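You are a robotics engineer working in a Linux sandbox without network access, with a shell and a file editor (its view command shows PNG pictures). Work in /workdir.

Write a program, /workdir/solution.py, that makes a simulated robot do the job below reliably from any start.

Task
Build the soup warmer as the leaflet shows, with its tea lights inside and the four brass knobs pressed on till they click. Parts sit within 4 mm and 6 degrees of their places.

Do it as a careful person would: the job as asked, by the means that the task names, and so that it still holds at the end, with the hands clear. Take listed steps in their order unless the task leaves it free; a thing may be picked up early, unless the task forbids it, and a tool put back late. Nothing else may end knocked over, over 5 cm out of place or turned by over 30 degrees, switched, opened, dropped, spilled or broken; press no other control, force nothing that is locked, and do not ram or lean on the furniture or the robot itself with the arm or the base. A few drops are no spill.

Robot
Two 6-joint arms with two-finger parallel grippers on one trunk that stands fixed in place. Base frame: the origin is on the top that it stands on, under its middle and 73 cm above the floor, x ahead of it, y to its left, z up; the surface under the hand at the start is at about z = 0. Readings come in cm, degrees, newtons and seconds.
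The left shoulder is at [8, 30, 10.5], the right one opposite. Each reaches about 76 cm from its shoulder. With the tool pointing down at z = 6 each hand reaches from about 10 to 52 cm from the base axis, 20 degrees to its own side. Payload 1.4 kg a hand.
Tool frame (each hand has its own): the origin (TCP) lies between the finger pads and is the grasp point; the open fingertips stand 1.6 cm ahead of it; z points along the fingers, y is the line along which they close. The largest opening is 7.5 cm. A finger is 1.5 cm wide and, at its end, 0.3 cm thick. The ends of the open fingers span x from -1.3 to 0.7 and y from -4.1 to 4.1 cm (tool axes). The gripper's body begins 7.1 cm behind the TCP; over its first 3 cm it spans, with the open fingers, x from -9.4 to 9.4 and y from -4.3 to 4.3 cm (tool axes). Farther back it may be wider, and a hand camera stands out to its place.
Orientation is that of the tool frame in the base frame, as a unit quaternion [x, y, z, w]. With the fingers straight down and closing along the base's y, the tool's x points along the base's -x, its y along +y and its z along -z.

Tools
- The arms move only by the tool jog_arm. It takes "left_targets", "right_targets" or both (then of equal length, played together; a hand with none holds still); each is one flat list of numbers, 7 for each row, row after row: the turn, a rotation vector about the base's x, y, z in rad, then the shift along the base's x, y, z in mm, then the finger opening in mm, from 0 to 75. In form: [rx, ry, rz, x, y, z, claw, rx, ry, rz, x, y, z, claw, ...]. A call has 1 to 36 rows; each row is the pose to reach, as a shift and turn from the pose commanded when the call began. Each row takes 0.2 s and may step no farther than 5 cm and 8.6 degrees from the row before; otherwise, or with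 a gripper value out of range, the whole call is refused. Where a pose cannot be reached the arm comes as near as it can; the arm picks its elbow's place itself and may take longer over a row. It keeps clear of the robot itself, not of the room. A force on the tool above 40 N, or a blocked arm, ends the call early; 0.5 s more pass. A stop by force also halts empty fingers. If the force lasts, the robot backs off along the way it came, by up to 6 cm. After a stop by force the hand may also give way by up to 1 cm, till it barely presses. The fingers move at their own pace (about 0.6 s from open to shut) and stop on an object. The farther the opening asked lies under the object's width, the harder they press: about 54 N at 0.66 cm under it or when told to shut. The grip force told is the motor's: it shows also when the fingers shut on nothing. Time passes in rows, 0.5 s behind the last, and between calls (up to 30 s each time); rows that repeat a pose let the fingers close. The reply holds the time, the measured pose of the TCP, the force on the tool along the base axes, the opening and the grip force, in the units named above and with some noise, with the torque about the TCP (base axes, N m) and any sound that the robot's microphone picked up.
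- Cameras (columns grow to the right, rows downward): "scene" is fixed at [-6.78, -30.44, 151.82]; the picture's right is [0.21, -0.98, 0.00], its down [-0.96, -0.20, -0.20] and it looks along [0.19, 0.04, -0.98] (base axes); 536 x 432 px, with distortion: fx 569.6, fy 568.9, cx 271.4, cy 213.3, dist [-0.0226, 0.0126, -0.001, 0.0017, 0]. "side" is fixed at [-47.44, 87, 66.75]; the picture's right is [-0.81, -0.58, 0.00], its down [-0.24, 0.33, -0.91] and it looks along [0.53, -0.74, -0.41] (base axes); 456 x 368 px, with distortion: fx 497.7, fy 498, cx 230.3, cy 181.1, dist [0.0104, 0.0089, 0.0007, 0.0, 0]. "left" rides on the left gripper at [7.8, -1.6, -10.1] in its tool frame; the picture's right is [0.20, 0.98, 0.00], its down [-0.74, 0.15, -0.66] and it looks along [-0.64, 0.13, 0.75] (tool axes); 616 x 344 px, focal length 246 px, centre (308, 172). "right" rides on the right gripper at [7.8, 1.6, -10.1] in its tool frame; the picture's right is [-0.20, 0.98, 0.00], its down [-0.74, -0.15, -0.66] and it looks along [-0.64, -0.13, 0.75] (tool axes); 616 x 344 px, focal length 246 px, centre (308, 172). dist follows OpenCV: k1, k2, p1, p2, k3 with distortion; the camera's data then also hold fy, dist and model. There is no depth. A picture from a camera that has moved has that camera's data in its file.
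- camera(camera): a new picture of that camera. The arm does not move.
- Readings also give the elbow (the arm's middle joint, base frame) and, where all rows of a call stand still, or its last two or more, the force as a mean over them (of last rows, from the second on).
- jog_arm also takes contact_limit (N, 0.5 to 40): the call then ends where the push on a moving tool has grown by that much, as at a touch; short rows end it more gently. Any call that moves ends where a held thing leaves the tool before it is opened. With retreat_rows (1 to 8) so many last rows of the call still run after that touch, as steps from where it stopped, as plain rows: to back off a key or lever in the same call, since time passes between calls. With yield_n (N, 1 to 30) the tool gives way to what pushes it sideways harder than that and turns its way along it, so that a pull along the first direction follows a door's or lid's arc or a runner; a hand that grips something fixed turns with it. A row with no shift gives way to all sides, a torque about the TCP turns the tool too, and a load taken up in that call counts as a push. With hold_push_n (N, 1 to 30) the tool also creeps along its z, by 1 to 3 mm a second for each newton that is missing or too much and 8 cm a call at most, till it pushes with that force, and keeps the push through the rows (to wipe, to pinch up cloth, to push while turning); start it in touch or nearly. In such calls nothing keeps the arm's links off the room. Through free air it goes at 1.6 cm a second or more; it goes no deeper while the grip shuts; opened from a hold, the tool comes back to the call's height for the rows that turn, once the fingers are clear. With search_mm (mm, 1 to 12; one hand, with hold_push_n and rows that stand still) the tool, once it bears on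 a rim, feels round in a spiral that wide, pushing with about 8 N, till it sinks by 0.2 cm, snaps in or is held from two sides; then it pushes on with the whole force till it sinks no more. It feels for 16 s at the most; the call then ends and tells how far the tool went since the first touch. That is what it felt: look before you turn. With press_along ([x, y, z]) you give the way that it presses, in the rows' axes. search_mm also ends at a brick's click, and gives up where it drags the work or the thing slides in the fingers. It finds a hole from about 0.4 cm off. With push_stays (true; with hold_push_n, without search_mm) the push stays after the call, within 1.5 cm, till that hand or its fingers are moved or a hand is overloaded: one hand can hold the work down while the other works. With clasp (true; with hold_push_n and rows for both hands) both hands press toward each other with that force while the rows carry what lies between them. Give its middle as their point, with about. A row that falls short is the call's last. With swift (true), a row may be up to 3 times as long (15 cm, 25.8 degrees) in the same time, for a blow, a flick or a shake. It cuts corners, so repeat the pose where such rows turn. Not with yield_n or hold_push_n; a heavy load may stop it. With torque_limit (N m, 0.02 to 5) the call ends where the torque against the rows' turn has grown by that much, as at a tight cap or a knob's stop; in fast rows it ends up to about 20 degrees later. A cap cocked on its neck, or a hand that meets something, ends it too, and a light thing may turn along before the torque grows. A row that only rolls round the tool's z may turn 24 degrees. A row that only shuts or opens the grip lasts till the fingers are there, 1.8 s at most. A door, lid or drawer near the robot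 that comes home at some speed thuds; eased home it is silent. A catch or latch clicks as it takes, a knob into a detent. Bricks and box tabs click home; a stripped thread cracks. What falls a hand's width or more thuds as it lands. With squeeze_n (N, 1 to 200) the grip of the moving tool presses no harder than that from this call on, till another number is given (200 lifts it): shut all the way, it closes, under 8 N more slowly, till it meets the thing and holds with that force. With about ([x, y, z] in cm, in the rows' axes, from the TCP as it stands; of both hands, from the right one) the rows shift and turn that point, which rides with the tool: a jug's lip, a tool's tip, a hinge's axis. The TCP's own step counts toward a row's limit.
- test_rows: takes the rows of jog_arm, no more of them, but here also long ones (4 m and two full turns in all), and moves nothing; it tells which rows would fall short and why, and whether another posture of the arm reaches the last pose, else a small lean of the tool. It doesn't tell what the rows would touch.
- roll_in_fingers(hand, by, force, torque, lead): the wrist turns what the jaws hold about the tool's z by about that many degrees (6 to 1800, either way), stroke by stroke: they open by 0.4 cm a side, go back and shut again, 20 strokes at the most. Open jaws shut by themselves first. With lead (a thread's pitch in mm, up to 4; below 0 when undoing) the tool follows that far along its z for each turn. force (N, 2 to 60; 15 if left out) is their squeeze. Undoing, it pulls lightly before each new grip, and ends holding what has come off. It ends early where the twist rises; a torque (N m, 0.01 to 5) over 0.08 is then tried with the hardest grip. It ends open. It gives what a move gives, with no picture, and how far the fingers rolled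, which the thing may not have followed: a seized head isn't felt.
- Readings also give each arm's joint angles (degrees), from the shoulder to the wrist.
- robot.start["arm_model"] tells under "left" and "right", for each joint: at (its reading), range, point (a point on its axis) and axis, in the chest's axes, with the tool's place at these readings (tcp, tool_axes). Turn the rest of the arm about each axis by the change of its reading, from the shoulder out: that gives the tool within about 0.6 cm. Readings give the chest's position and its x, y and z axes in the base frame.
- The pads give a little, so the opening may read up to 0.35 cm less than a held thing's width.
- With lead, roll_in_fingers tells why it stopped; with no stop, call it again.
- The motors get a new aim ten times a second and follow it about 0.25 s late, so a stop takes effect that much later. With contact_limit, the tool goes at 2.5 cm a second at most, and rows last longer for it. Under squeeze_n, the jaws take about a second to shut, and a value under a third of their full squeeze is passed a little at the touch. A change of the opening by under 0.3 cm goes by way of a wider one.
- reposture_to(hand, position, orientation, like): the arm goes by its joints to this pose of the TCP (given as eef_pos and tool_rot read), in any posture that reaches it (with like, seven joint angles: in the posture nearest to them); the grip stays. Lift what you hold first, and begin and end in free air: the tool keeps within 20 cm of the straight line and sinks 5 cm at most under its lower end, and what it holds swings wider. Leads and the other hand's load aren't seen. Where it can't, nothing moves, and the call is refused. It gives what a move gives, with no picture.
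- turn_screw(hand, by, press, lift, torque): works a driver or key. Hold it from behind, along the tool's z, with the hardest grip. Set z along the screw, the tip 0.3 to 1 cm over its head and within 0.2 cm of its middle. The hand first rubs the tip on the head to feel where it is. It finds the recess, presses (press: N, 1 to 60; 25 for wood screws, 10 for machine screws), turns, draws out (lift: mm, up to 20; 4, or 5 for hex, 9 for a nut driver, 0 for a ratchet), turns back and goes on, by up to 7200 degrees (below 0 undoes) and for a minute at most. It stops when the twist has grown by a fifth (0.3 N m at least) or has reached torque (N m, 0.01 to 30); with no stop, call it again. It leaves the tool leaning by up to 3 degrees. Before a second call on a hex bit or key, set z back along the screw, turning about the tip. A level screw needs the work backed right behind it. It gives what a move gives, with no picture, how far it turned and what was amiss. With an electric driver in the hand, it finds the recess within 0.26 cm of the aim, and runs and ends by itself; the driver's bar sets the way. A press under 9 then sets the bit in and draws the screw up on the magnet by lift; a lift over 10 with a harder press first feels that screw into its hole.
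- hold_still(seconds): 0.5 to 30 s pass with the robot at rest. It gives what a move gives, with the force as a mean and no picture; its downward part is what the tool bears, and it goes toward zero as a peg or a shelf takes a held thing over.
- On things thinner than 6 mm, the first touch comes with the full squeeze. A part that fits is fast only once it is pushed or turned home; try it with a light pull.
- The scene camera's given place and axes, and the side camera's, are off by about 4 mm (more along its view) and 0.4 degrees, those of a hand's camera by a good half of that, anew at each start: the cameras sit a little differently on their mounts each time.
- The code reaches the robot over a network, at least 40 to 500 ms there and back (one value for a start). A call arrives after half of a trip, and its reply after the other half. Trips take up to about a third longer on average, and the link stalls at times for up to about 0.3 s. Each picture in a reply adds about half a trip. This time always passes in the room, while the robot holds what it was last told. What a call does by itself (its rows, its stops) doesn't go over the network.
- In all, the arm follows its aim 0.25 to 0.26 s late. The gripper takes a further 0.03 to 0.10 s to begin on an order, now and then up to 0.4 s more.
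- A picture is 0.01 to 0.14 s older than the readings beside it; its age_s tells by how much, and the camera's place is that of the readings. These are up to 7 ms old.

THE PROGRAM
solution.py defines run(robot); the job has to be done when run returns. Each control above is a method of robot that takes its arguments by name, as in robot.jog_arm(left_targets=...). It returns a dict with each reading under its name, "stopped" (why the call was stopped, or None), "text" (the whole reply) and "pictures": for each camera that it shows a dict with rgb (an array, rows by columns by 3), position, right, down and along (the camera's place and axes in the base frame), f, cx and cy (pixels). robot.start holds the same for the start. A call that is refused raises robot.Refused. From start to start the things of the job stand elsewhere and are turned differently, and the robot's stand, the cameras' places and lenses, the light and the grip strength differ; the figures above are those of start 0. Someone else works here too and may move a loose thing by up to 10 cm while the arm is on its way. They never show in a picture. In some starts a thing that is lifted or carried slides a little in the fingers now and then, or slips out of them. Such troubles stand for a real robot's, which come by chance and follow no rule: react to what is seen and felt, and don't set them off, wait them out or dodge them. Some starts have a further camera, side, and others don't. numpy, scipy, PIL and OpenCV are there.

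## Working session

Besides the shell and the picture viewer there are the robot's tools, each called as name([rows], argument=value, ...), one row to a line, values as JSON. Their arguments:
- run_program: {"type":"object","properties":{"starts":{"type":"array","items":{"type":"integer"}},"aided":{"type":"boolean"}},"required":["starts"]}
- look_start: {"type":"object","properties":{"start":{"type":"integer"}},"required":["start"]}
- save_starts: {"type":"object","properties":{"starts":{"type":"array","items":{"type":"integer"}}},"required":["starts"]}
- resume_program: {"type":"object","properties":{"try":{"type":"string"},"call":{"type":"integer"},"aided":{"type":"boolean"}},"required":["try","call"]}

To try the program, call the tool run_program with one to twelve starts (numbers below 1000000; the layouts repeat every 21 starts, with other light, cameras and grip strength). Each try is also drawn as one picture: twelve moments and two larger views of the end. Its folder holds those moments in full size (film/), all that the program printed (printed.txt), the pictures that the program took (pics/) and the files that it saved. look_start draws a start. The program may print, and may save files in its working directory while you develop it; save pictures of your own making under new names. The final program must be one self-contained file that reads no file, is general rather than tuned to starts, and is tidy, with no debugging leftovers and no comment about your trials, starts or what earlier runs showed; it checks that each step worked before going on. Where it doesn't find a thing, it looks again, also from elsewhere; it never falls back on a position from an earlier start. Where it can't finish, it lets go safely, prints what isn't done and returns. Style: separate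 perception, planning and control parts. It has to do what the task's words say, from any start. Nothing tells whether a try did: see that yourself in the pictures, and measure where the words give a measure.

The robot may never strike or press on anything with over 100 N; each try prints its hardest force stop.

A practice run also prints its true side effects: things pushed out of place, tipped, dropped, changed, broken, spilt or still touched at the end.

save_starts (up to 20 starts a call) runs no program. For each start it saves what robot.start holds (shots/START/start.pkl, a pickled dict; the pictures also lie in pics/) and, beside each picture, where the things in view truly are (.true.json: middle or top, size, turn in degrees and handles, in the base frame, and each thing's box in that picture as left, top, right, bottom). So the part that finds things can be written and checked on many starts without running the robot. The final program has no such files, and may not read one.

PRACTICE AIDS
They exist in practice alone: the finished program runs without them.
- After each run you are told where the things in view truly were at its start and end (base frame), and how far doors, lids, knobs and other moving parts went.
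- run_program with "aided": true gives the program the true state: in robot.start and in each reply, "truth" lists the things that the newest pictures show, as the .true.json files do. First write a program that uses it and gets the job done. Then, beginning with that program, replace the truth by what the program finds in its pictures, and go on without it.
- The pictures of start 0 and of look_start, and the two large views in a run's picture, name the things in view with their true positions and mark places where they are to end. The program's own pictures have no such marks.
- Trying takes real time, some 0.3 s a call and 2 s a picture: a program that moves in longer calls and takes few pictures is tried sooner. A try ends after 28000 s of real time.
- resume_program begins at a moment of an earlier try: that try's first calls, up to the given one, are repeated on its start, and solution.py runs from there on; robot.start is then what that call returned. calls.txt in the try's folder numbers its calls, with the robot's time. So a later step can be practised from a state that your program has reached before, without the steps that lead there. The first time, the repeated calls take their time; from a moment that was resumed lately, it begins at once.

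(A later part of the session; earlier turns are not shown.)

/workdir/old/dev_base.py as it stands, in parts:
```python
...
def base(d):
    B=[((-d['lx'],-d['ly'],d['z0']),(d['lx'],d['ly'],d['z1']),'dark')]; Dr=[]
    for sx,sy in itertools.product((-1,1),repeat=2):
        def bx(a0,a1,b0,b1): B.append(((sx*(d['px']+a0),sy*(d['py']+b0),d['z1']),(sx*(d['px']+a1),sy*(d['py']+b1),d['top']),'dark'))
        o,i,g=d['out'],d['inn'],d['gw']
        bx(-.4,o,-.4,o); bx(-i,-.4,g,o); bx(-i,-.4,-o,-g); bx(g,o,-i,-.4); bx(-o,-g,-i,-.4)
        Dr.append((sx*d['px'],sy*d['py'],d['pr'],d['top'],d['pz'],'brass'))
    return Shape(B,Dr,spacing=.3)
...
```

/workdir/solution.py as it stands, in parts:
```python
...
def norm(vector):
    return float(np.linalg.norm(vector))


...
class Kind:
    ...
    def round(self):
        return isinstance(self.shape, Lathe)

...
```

View /workdir/runs/039_start169/film.png

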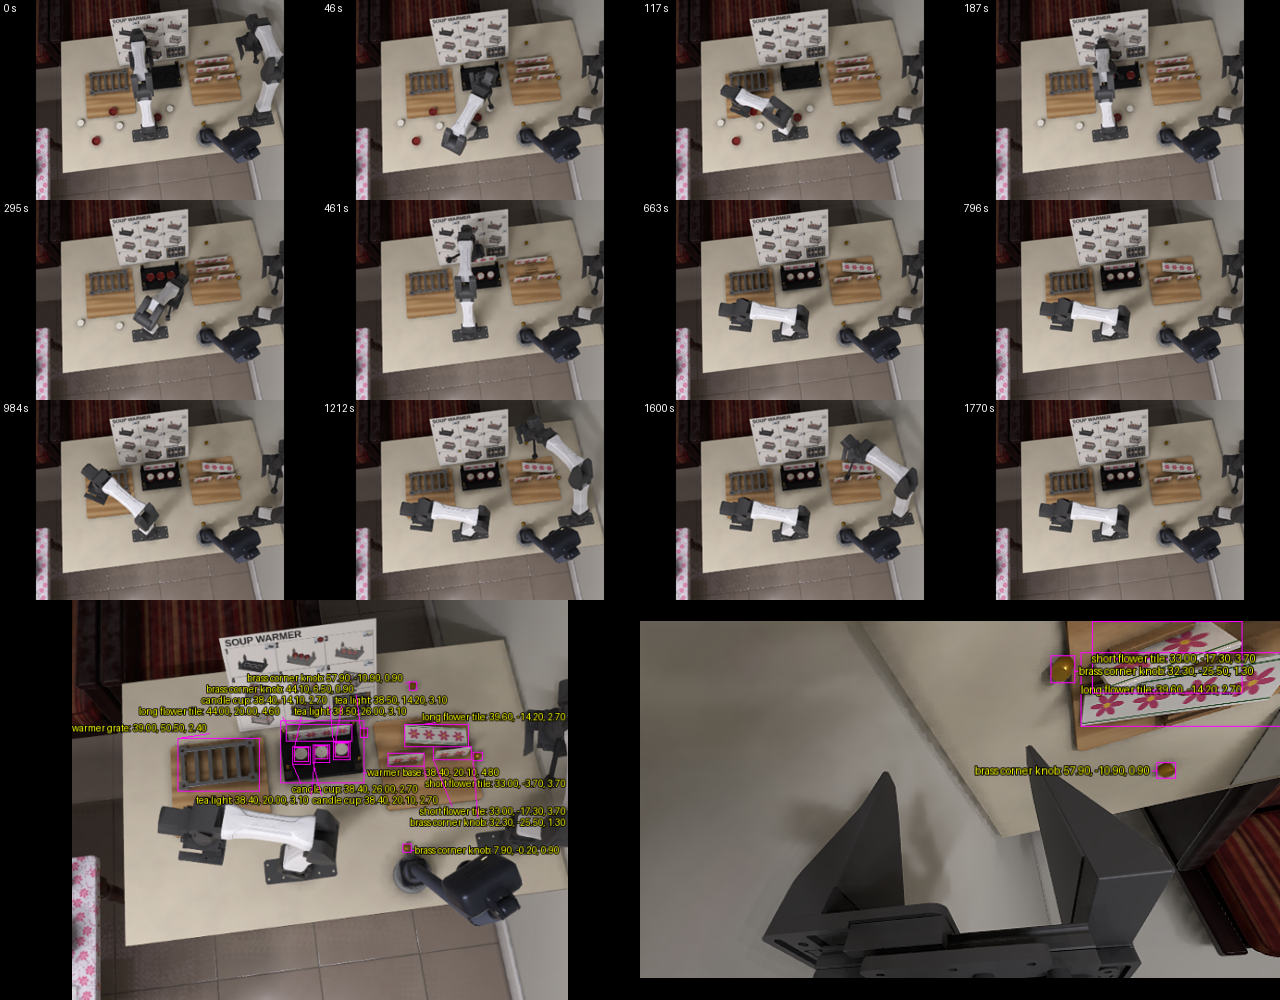

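View /workdir/runs/039_start168/film.png

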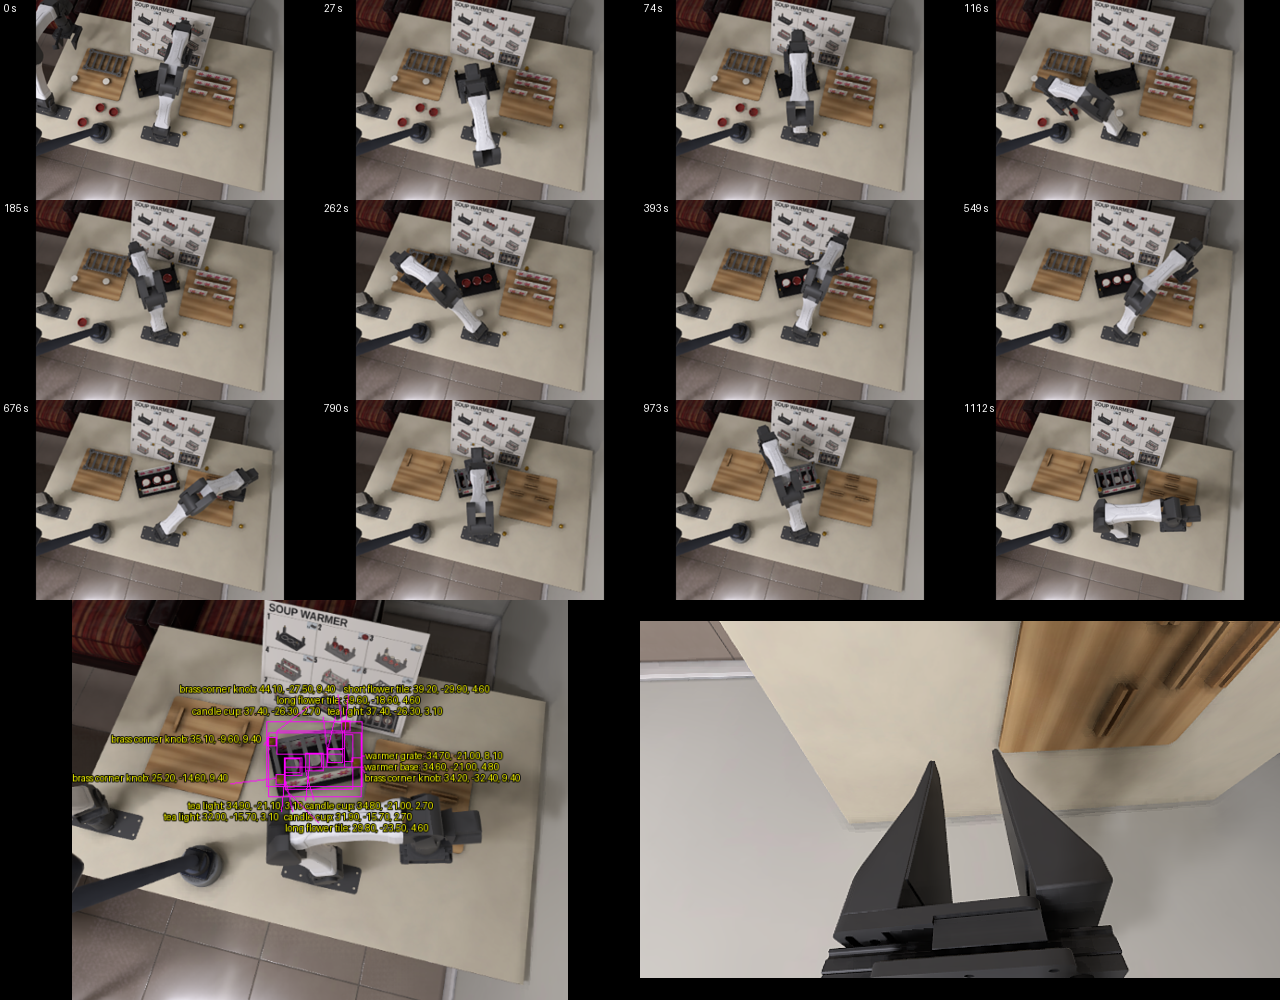

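```bash
cd /workdir && cat > t_final.py <<'EOF'
import numpy as np
# base(x,y,turn); cups; lights; long(x,y,turn); short; grate; knobs  -- copied from the true end states of run 039
R={
159:((35.1,17.7,-93),[(35.5,23.8),(34.7,11.8),(35.1,17.6)],[(35.1,17.6),(34.7,11.9),(35.5,23.9)],[(29.6,18.1,-93),(40.6,17.4,-93)],[(35.6,27.6,-3),(34.4,7.7,177)],[(35.1,17.7,-94)],[(29,8),(30.2,28),(40,7.4),(41.2,27.3)]),
160:((35.6,-20.9,-100),[(35.5,-20.8),(34.4,-26.8),(36.6,-15.1)],[(36.5,-15.1),(34.5,-26.9),(35.5,-20.8)],[(41.1,-21.9,80),(30.2,-19.9,80)],[(33.8,-30.8,-10),(37.4,-11,-10)],[(35.6,-20.9,-101)],[(39.2,-31.7),(42.7,-12.1),(31.9,-10.1),(28.4,-29.8)]),
161:((36.1,22.7,-92),[(36.1,22.8),(36.3,28.8),(35.9,16.6)],[(36,16.7),(36,22.8),(36.4,28.7)],[(41.6,22.6,-92),(30.6,22.9,-92)],[(35.8,12.8,-2),(36.3,32.8,-2)],[(36,22.7,-92)],[(30.3,12.9),(30.9,32.9),(41.3,12.6),(41.9,32.6)]),
162:((31.7,7.9,-87),[(31.7,8),(31.5,13.8),(32.1,2)],[(31.4,14),(32.1,1.9),(31.5,8.1)],[(37.3,8.3,-87),(26.2,7.8,-87)],[(31.3,17.9,2),(32.2,-2.1,-177)],[(31.7,7.9,-87)],[(26.7,-2.3),(37.7,-1.8),(25.8,17.7),(36.8,18.2)]),
163:((26.7,19.9,-73),[(26.6,19.9),(24.9,25.7),(28.5,14.2)],[(26.6,20.1),(28.6,14.2),(24.8,25.8)],[(21.5,18.3,-73),(32,21.6,-73)],[(23.9,29.5,17),(29.8,10.3,-163)],[(26.6,19.9,-73)],[(35,11.9),(24.4,8.7),(29,31),(18.5,27.8)]),
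164:((36.4,-8.7,-101),[(37.4,-2.7),(36.3,-8.7),(35.1,-14.5)],[(36.3,-8.8),(37.4,-2.6),(35.1,-14.4)],[(31,-7.6,79),(41.8,-9.7,79)],[(34.4,-18.5,-11),(38.3,1.2,-11)],[(36.3,-8.6,-101)],[(32.9,2.2),(29,-17.4),(39.8,-19.5),(43.7,.1)]),
165:((30,13.7,174),[(24,14.4),(29.8,13.7),(36,13.1)],[(29.7,13.8),(24.2,14.4),(35.8,13.1)],[(29.4,8.2,174),(30.5,19.2,-6)],[(39.9,12.6,-96),(20,14.7,-96)],[(29.9,13.8,174)],[(19.4,9.3),(40.5,18.2),(39.3,7.2),(20.6,20.2)]),
166:((35.7,1.3,74),[(37.4,7.1),(33.9,-4.5),(35.6,1.3)],[(35.6,1.4),(34,-4.4),(37.6,7.1)],[(30.4,2.9,-106),(40.9,-.2,-106)],[(38.5,10.9,164),(32.9,-8.3,-16)],[(35.7,1.4,-106)],[(33.2,12.4),(38.1,-9.9),(43.8,9.3),(27.6,-6.8)]),
167:((29.2,-21.2,157),[(34.6,-23.7),(29.2,-21.2),(23.6,-18.8)],[(23.5,-18.9),(34.6,-23.8),(29.2,-21.3)],[(27,-26.3,-23),(31.4,-16.2,-23)],[(20,-17.2,67),(38.4,-25.2,66)],[(29.3,-21.2,-23)],[(40.6,-20.1),(17.8,-22.3),(22.2,-12.2),(36.2,-30.2)]),
217:((28.6,-13.9,-82),[(29.3,-19.7),(27.7,-8),(28.6,-13.8)],[(28.5,-13.9),(29.3,-19.9),(27.7,-8.1)],[(34.1,-13,98),(23.2,-14.6,98)],[(30,-23.8,8),(27.3,-3.9,8)],[(28.6,-13.9,-82)],[(21.7,-4.8),(32.6,-3.2),(24.6,-24.6),(35.5,-23)]),
168:((34.6,-21,117),[(34.8,-21),(37.4,-26.3),(31.9,-15.7)],[(37.4,-26.3),(34.9,-21.1),(32,-15.7)],[(39.6,-18.6,-63),(29.8,-23.5,-63)],[(39.2,-29.9,27),(30.2,-12.1,27)],[(34.7,-21,-63)],[(35.1,-9.6),(44.1,-27.5),(25.2,-14.6),(34.2,-32.4)]),
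}
S=[[(0,0),(6,0),(-6,0)]]*2+[[(0,5.5),(0,-5.5)],[(10,0),(-10,0)],[(0,0)],[(a,b) for a in(10,-10) for b in (5.5,-5.5)]]
for s,(b,*G) in R.items():
    t=np.radians(b[2]);M=np.array([[np.cos(t),np.sin(t)],[-np.sin(t),np.cos(t)]])
    out=[];ang=0
    for g,seats in zip(G,S):
        P=(np.array(g)[:,:2]-b[:2])@M.T
        D=np.linalg.norm(P[:,None]-np.array(seats)[None],axis=2)
        assert len(set(D.argmin(1)))==len(seats)
        out.append(round(10*D.min(1).max(),1))
        if len(g[0])==3: ang=max(ang,max(abs((p[2]-b[2]+45)%90-45) for p in g))
    print(s,[float(o) for o in out],ang)
EOF
python3 t_final.py; cmp solution.py runs/039_start169/solution.py && echo same; awk '$2>500 && $2<680' runs/039_start169/calls.txt | grep camera | tr '\n' ';'; ls runs/039_start169/pics/*.png | sed 's/.*\///' | sort -n | awk -F_ '$1>380 && $1<520' | tr '\n' ' '; cat mont.py | head -30
```

```text
159 [1.4, 2.3, 1.1, 1.8, 0.0, 1.3] 1
160 [1.6, 1.8, 0.9, 0.8, 0.0, 1.1] 1
161 [1.0, 1.4, 0.9, 1.8, 1.0, 1.1] 0
162 [1.5, 2.8, 1.9, 1.2, 0.0, 1.5] 1
163 [1.0, 2.2, 1.0, 1.8, 1.0, 1.2] 0
164 [1.8, 2.6, 0.5, 0.9, 1.4, 1.1] 0
165 [2.0, 3.2, 0.8, 0.7, 1.4, 0.8] 0
166 [1.5, 2.5, 0.9, 0.5, 1.0, 1.5] 0
167 [2.0, 2.8, 0.8, 0.9, 1.0, 0.7] 1
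217 [2.0, 1.6, 1.4, 1.3, 0.0, 0.7] 0
168 [2.0, 3.2, 1.4, 1.4, 1.0, 1.4] 0
same
368 504.4 s camera;374 510.9 s camera;382 521.3 s camera;385 524.7 s camera;388 529.5 s camera;391 533.5 s camera;394 536.8 s camera;400 548.1 s camera;403 551.1 s camera;407 555.2 s camera;411 559.9 s camera;414 563.3 s camera;419 573.4 s camera;422 579.3 s camera;428 599.5 s camera;431 602.4 s camera;434 605.6 s camera;437 616.1 s camera;440 619.6 s camera;443 622.8 s camera;446 625.5 s camera;451 635.5 s camera;454 638.7 s camera;457 641.9 s camera;460 645.0 s camera;466 655.0 s camera;469 658.7 s camera;472 663.2 s camera;475 667.4 s camera;478 670.6 s camera;481 673.7 s camera;384_left.png 386_left.png 389_left.png 392_left.png 396_left.png 401_right.png 404_right.png 408_right.png 414_right.png 423_right.png 426_right.png 429_scene.png 432_right.png 435_right.png 441_left.png 444_left.png 448_left.png 453_left.png 456_left.png 461_right.png 464_right.png 471_right.png 474_right.png 477_right.png 480_right.png 483_right.png 486_right.png 490_right.png 495_left.png 498_left.png 501_left.png 504_left.png 510_right.png 514_right.png 517_scene.png import sys,cv2,numpy as np
# mont.py out cols scale files...
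out,cols,sc=sys.argv[1],int(sys.argv[2]),float(sys.argv[3]); fs=sys.argv[4:]
ims=[]
for f in fs:
    opt=f.split('@'); im=cv2.imread(opt[0])
    for o in opt[1:]:
        if o=='r': im=im[::-1,::-1].copy()
        elif o[0]=='g': im=(255*(im/255.)**float(o[1:])).astype(np.uint8)
        else:
            x0,y0,x1,y1=map(int,o.split(',')); im=im[y0:y1,x0:x1]
    im=cv2.resize(im,None,fx=sc,fy=sc,interpolation=cv2.INTER_CUBIC if sc>1 else cv2.INTER_AREA)
    cv2.putText(im,opt[0].split('/')[-1][:-4][:24],(3,14),0,0.45,(0,255,0),1); ims.append(im)
H=max(i.shape[0] for i in ims);W=max(i.shape[1] for i in ims)
rows=(len(ims)+cols-1)//cols; M=np.zeros((rows*H,cols*W,3),np.uint8)
for k,i in enumerate(ims): M[k//cols*H:k//cols*H+i.shape[0],k%cols*W:k%cols*W+i.shape[1]]=i
cv2.imwrite(out,M)
```

```bash
cd /workdir && P=runs/039_start169/pics; F=$(ls $P/*.png | sed 's/.*\///' | sort -n | awk -F_ '$1>=322 && $1<=392' ); echo $F; python3 mont.py m169.png 4 0.6 $(for f in $F; do echo $P/$f; done); sed -n 325,372p runs/039_start169/calls.txt | tr '\n' ';'
```

```text
330_left.png 333_left.png 337_left.png 340_left.png 347_left.png 356_left.png 362_left.png 364_left.png 372_left.png 376_left.png 384_left.png 386_left.png 389_left.png 392_left.png
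325 456.3 s jog_arm;326 456.5 s camera;327 457.5 s jog_arm;328 458.4 s jog_arm;329 459.3 s jog_arm;330 460.2 s jog_arm;331 461.2 s jog_arm;332 463.3 s jog_arm;333 463.5 s camera;334 464.6 s jog_arm;335 465.5 s jog_arm;336 466.4 s jog_arm;337 466.6 s camera;338 467.7 s jog_arm;339 468.6 s jog_arm;340 469.5 s jog_arm;341 470.5 s jog_arm;342 471.4 s jog_arm;343 472.3 s jog_arm;344 474.2 s jog_arm;345 474.4 s camera;346 476.3 s jog_arm;347 476.5 s camera;348 479.0 s jog_arm;349 480.5 s jog_arm;350 480.7 s camera;351 482.0 s jog_arm;352 483.7 s jog_arm;353 483.9 s camera;354 484.3 s test_rows;355 486.8 s jog_arm;356 487.0 s camera;357 487.6 s test_rows;358 492.3 s jog_arm;359 492.6 s test_rows;360 495.9 s jog_arm;361 496.2 s camera;362 496.6 s test_rows;363 499.5 s jog_arm;364 499.7 s camera;365 501.8 s jog_arm;366 502.1 s test_rows;367 504.2 s jog_arm;368 504.4 s camera;369 505.5 s jog_arm;370 507.0 s jog_arm;371 507.9 s jog_arm;372 509.0 s jog_arm;
```

View /workdir/m169.png

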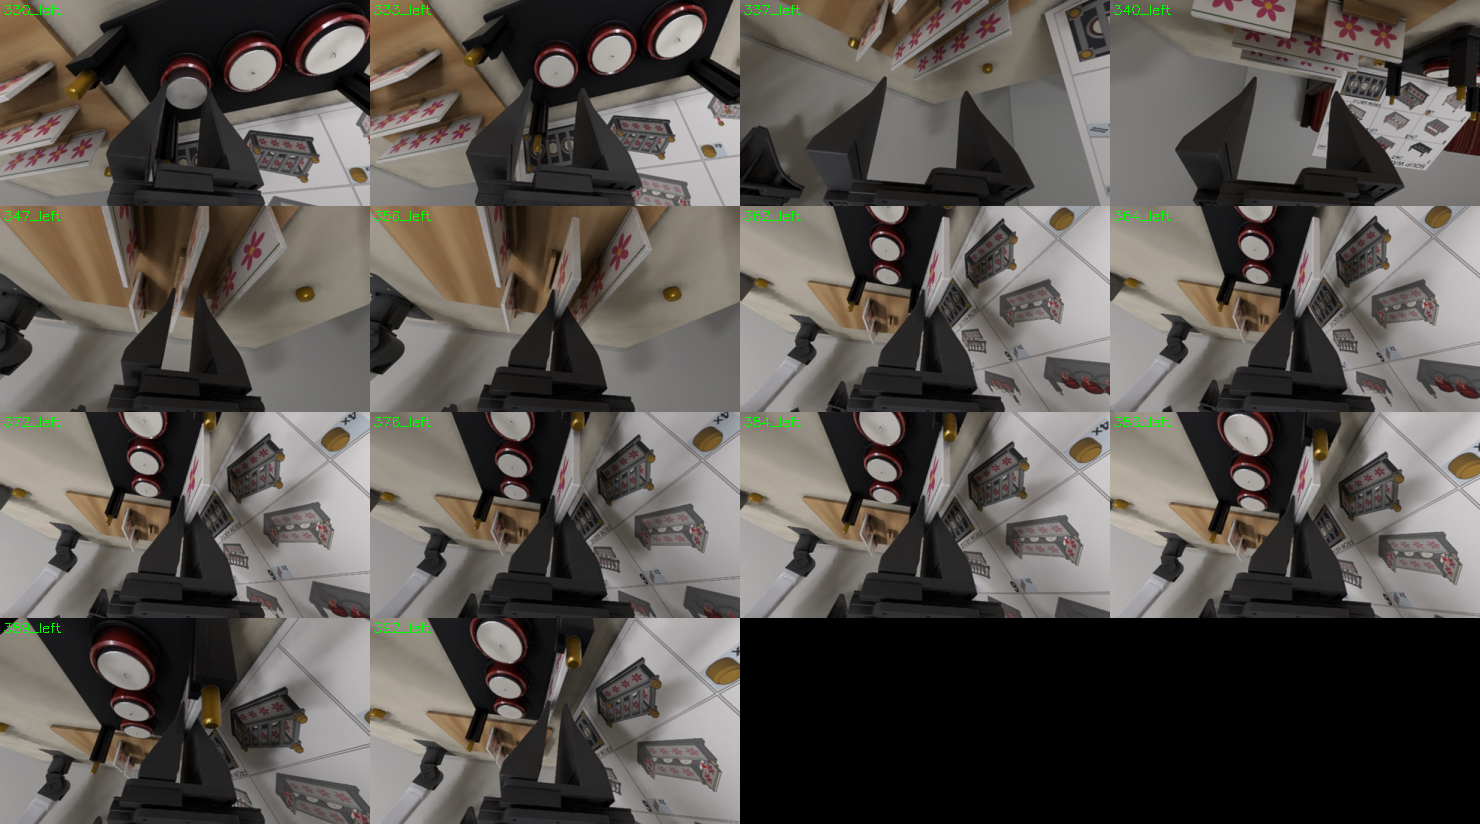

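```bash
cd /workdir && P=runs/039_start169/pics; F=$(ls $P/*.png | sed 's/.*\///' | sort -n | awk -F_ '$1>=396 && $1<=435' ); echo $F; python3 mont.py m169b.png 3 0.8 $(for f in $F; do echo $P/$f; done); sed -n 395,430p runs/039_start169/calls.txt | tr '\n' ';'
```

```text
396_left.png 401_right.png 404_right.png 408_right.png 414_right.png 423_right.png 426_right.png 429_scene.png 432_right.png 435_right.png
395 537.4 s test_rows;396 539.5 s jog_arm;397 539.7 s test_rows;398 545.2 s jog_arm;399 547.9 s jog_arm;400 548.1 s camera;401 548.8 s test_rows;402 550.9 s jog_arm;403 551.1 s camera;404 551.8 s test_rows;405 553.1 s jog_arm;406 555.0 s jog_arm;407 555.2 s camera;408 555.9 s test_rows;409 557.2 s jog_arm;410 559.7 s jog_arm;411 559.9 s camera;412 560.6 s test_rows;413 563.1 s jog_arm;414 563.3 s camera;415 564.0 s test_rows;416 569.1 s jog_arm;417 569.3 s test_rows;418 573.2 s jog_arm;419 573.4 s camera;420 574.2 s test_rows;421 579.1 s jog_arm;422 579.3 s camera;423 584.8 s test_rows;424 587.6 s jog_arm;425 591.6 s jog_arm;426 595.8 s jog_arm;427 599.3 s jog_arm;428 599.5 s camera;429 600.1 s test_rows;430 602.2 s jog_arm;
```

View /workdir/m169b.png

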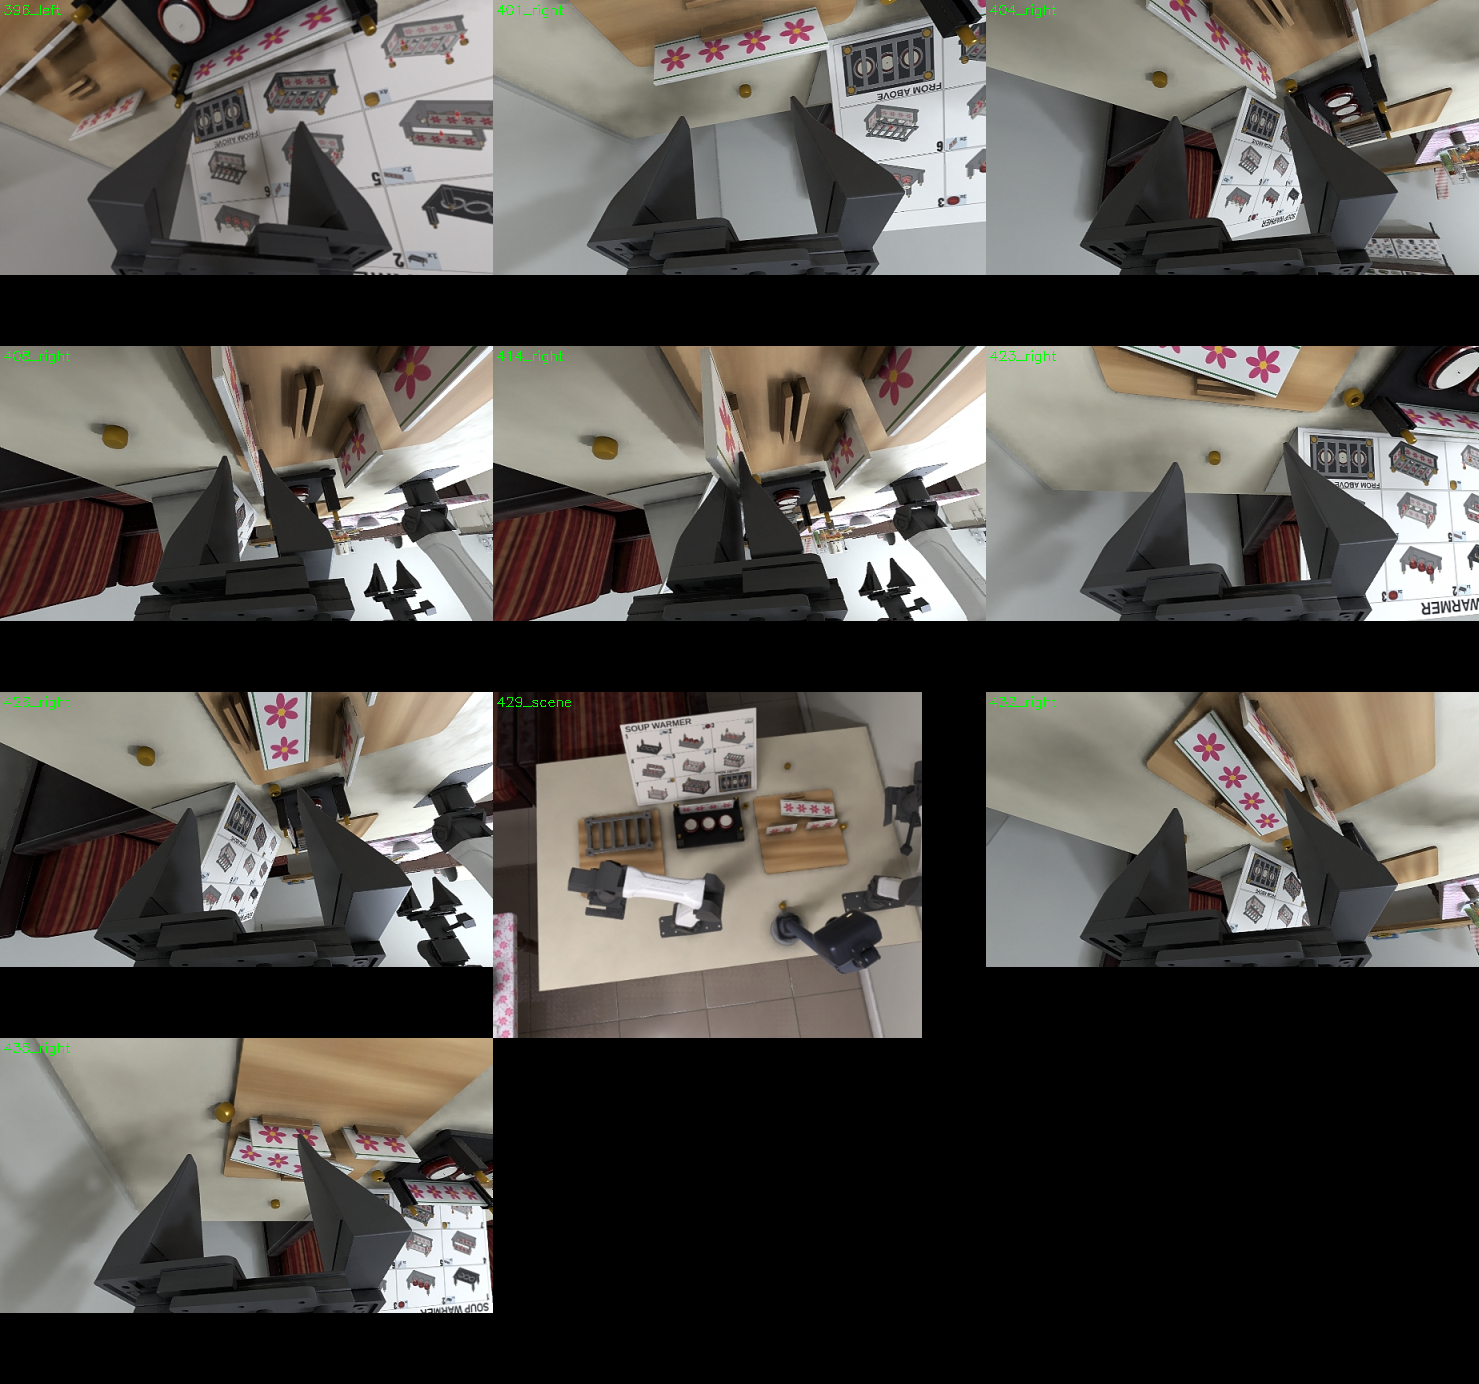

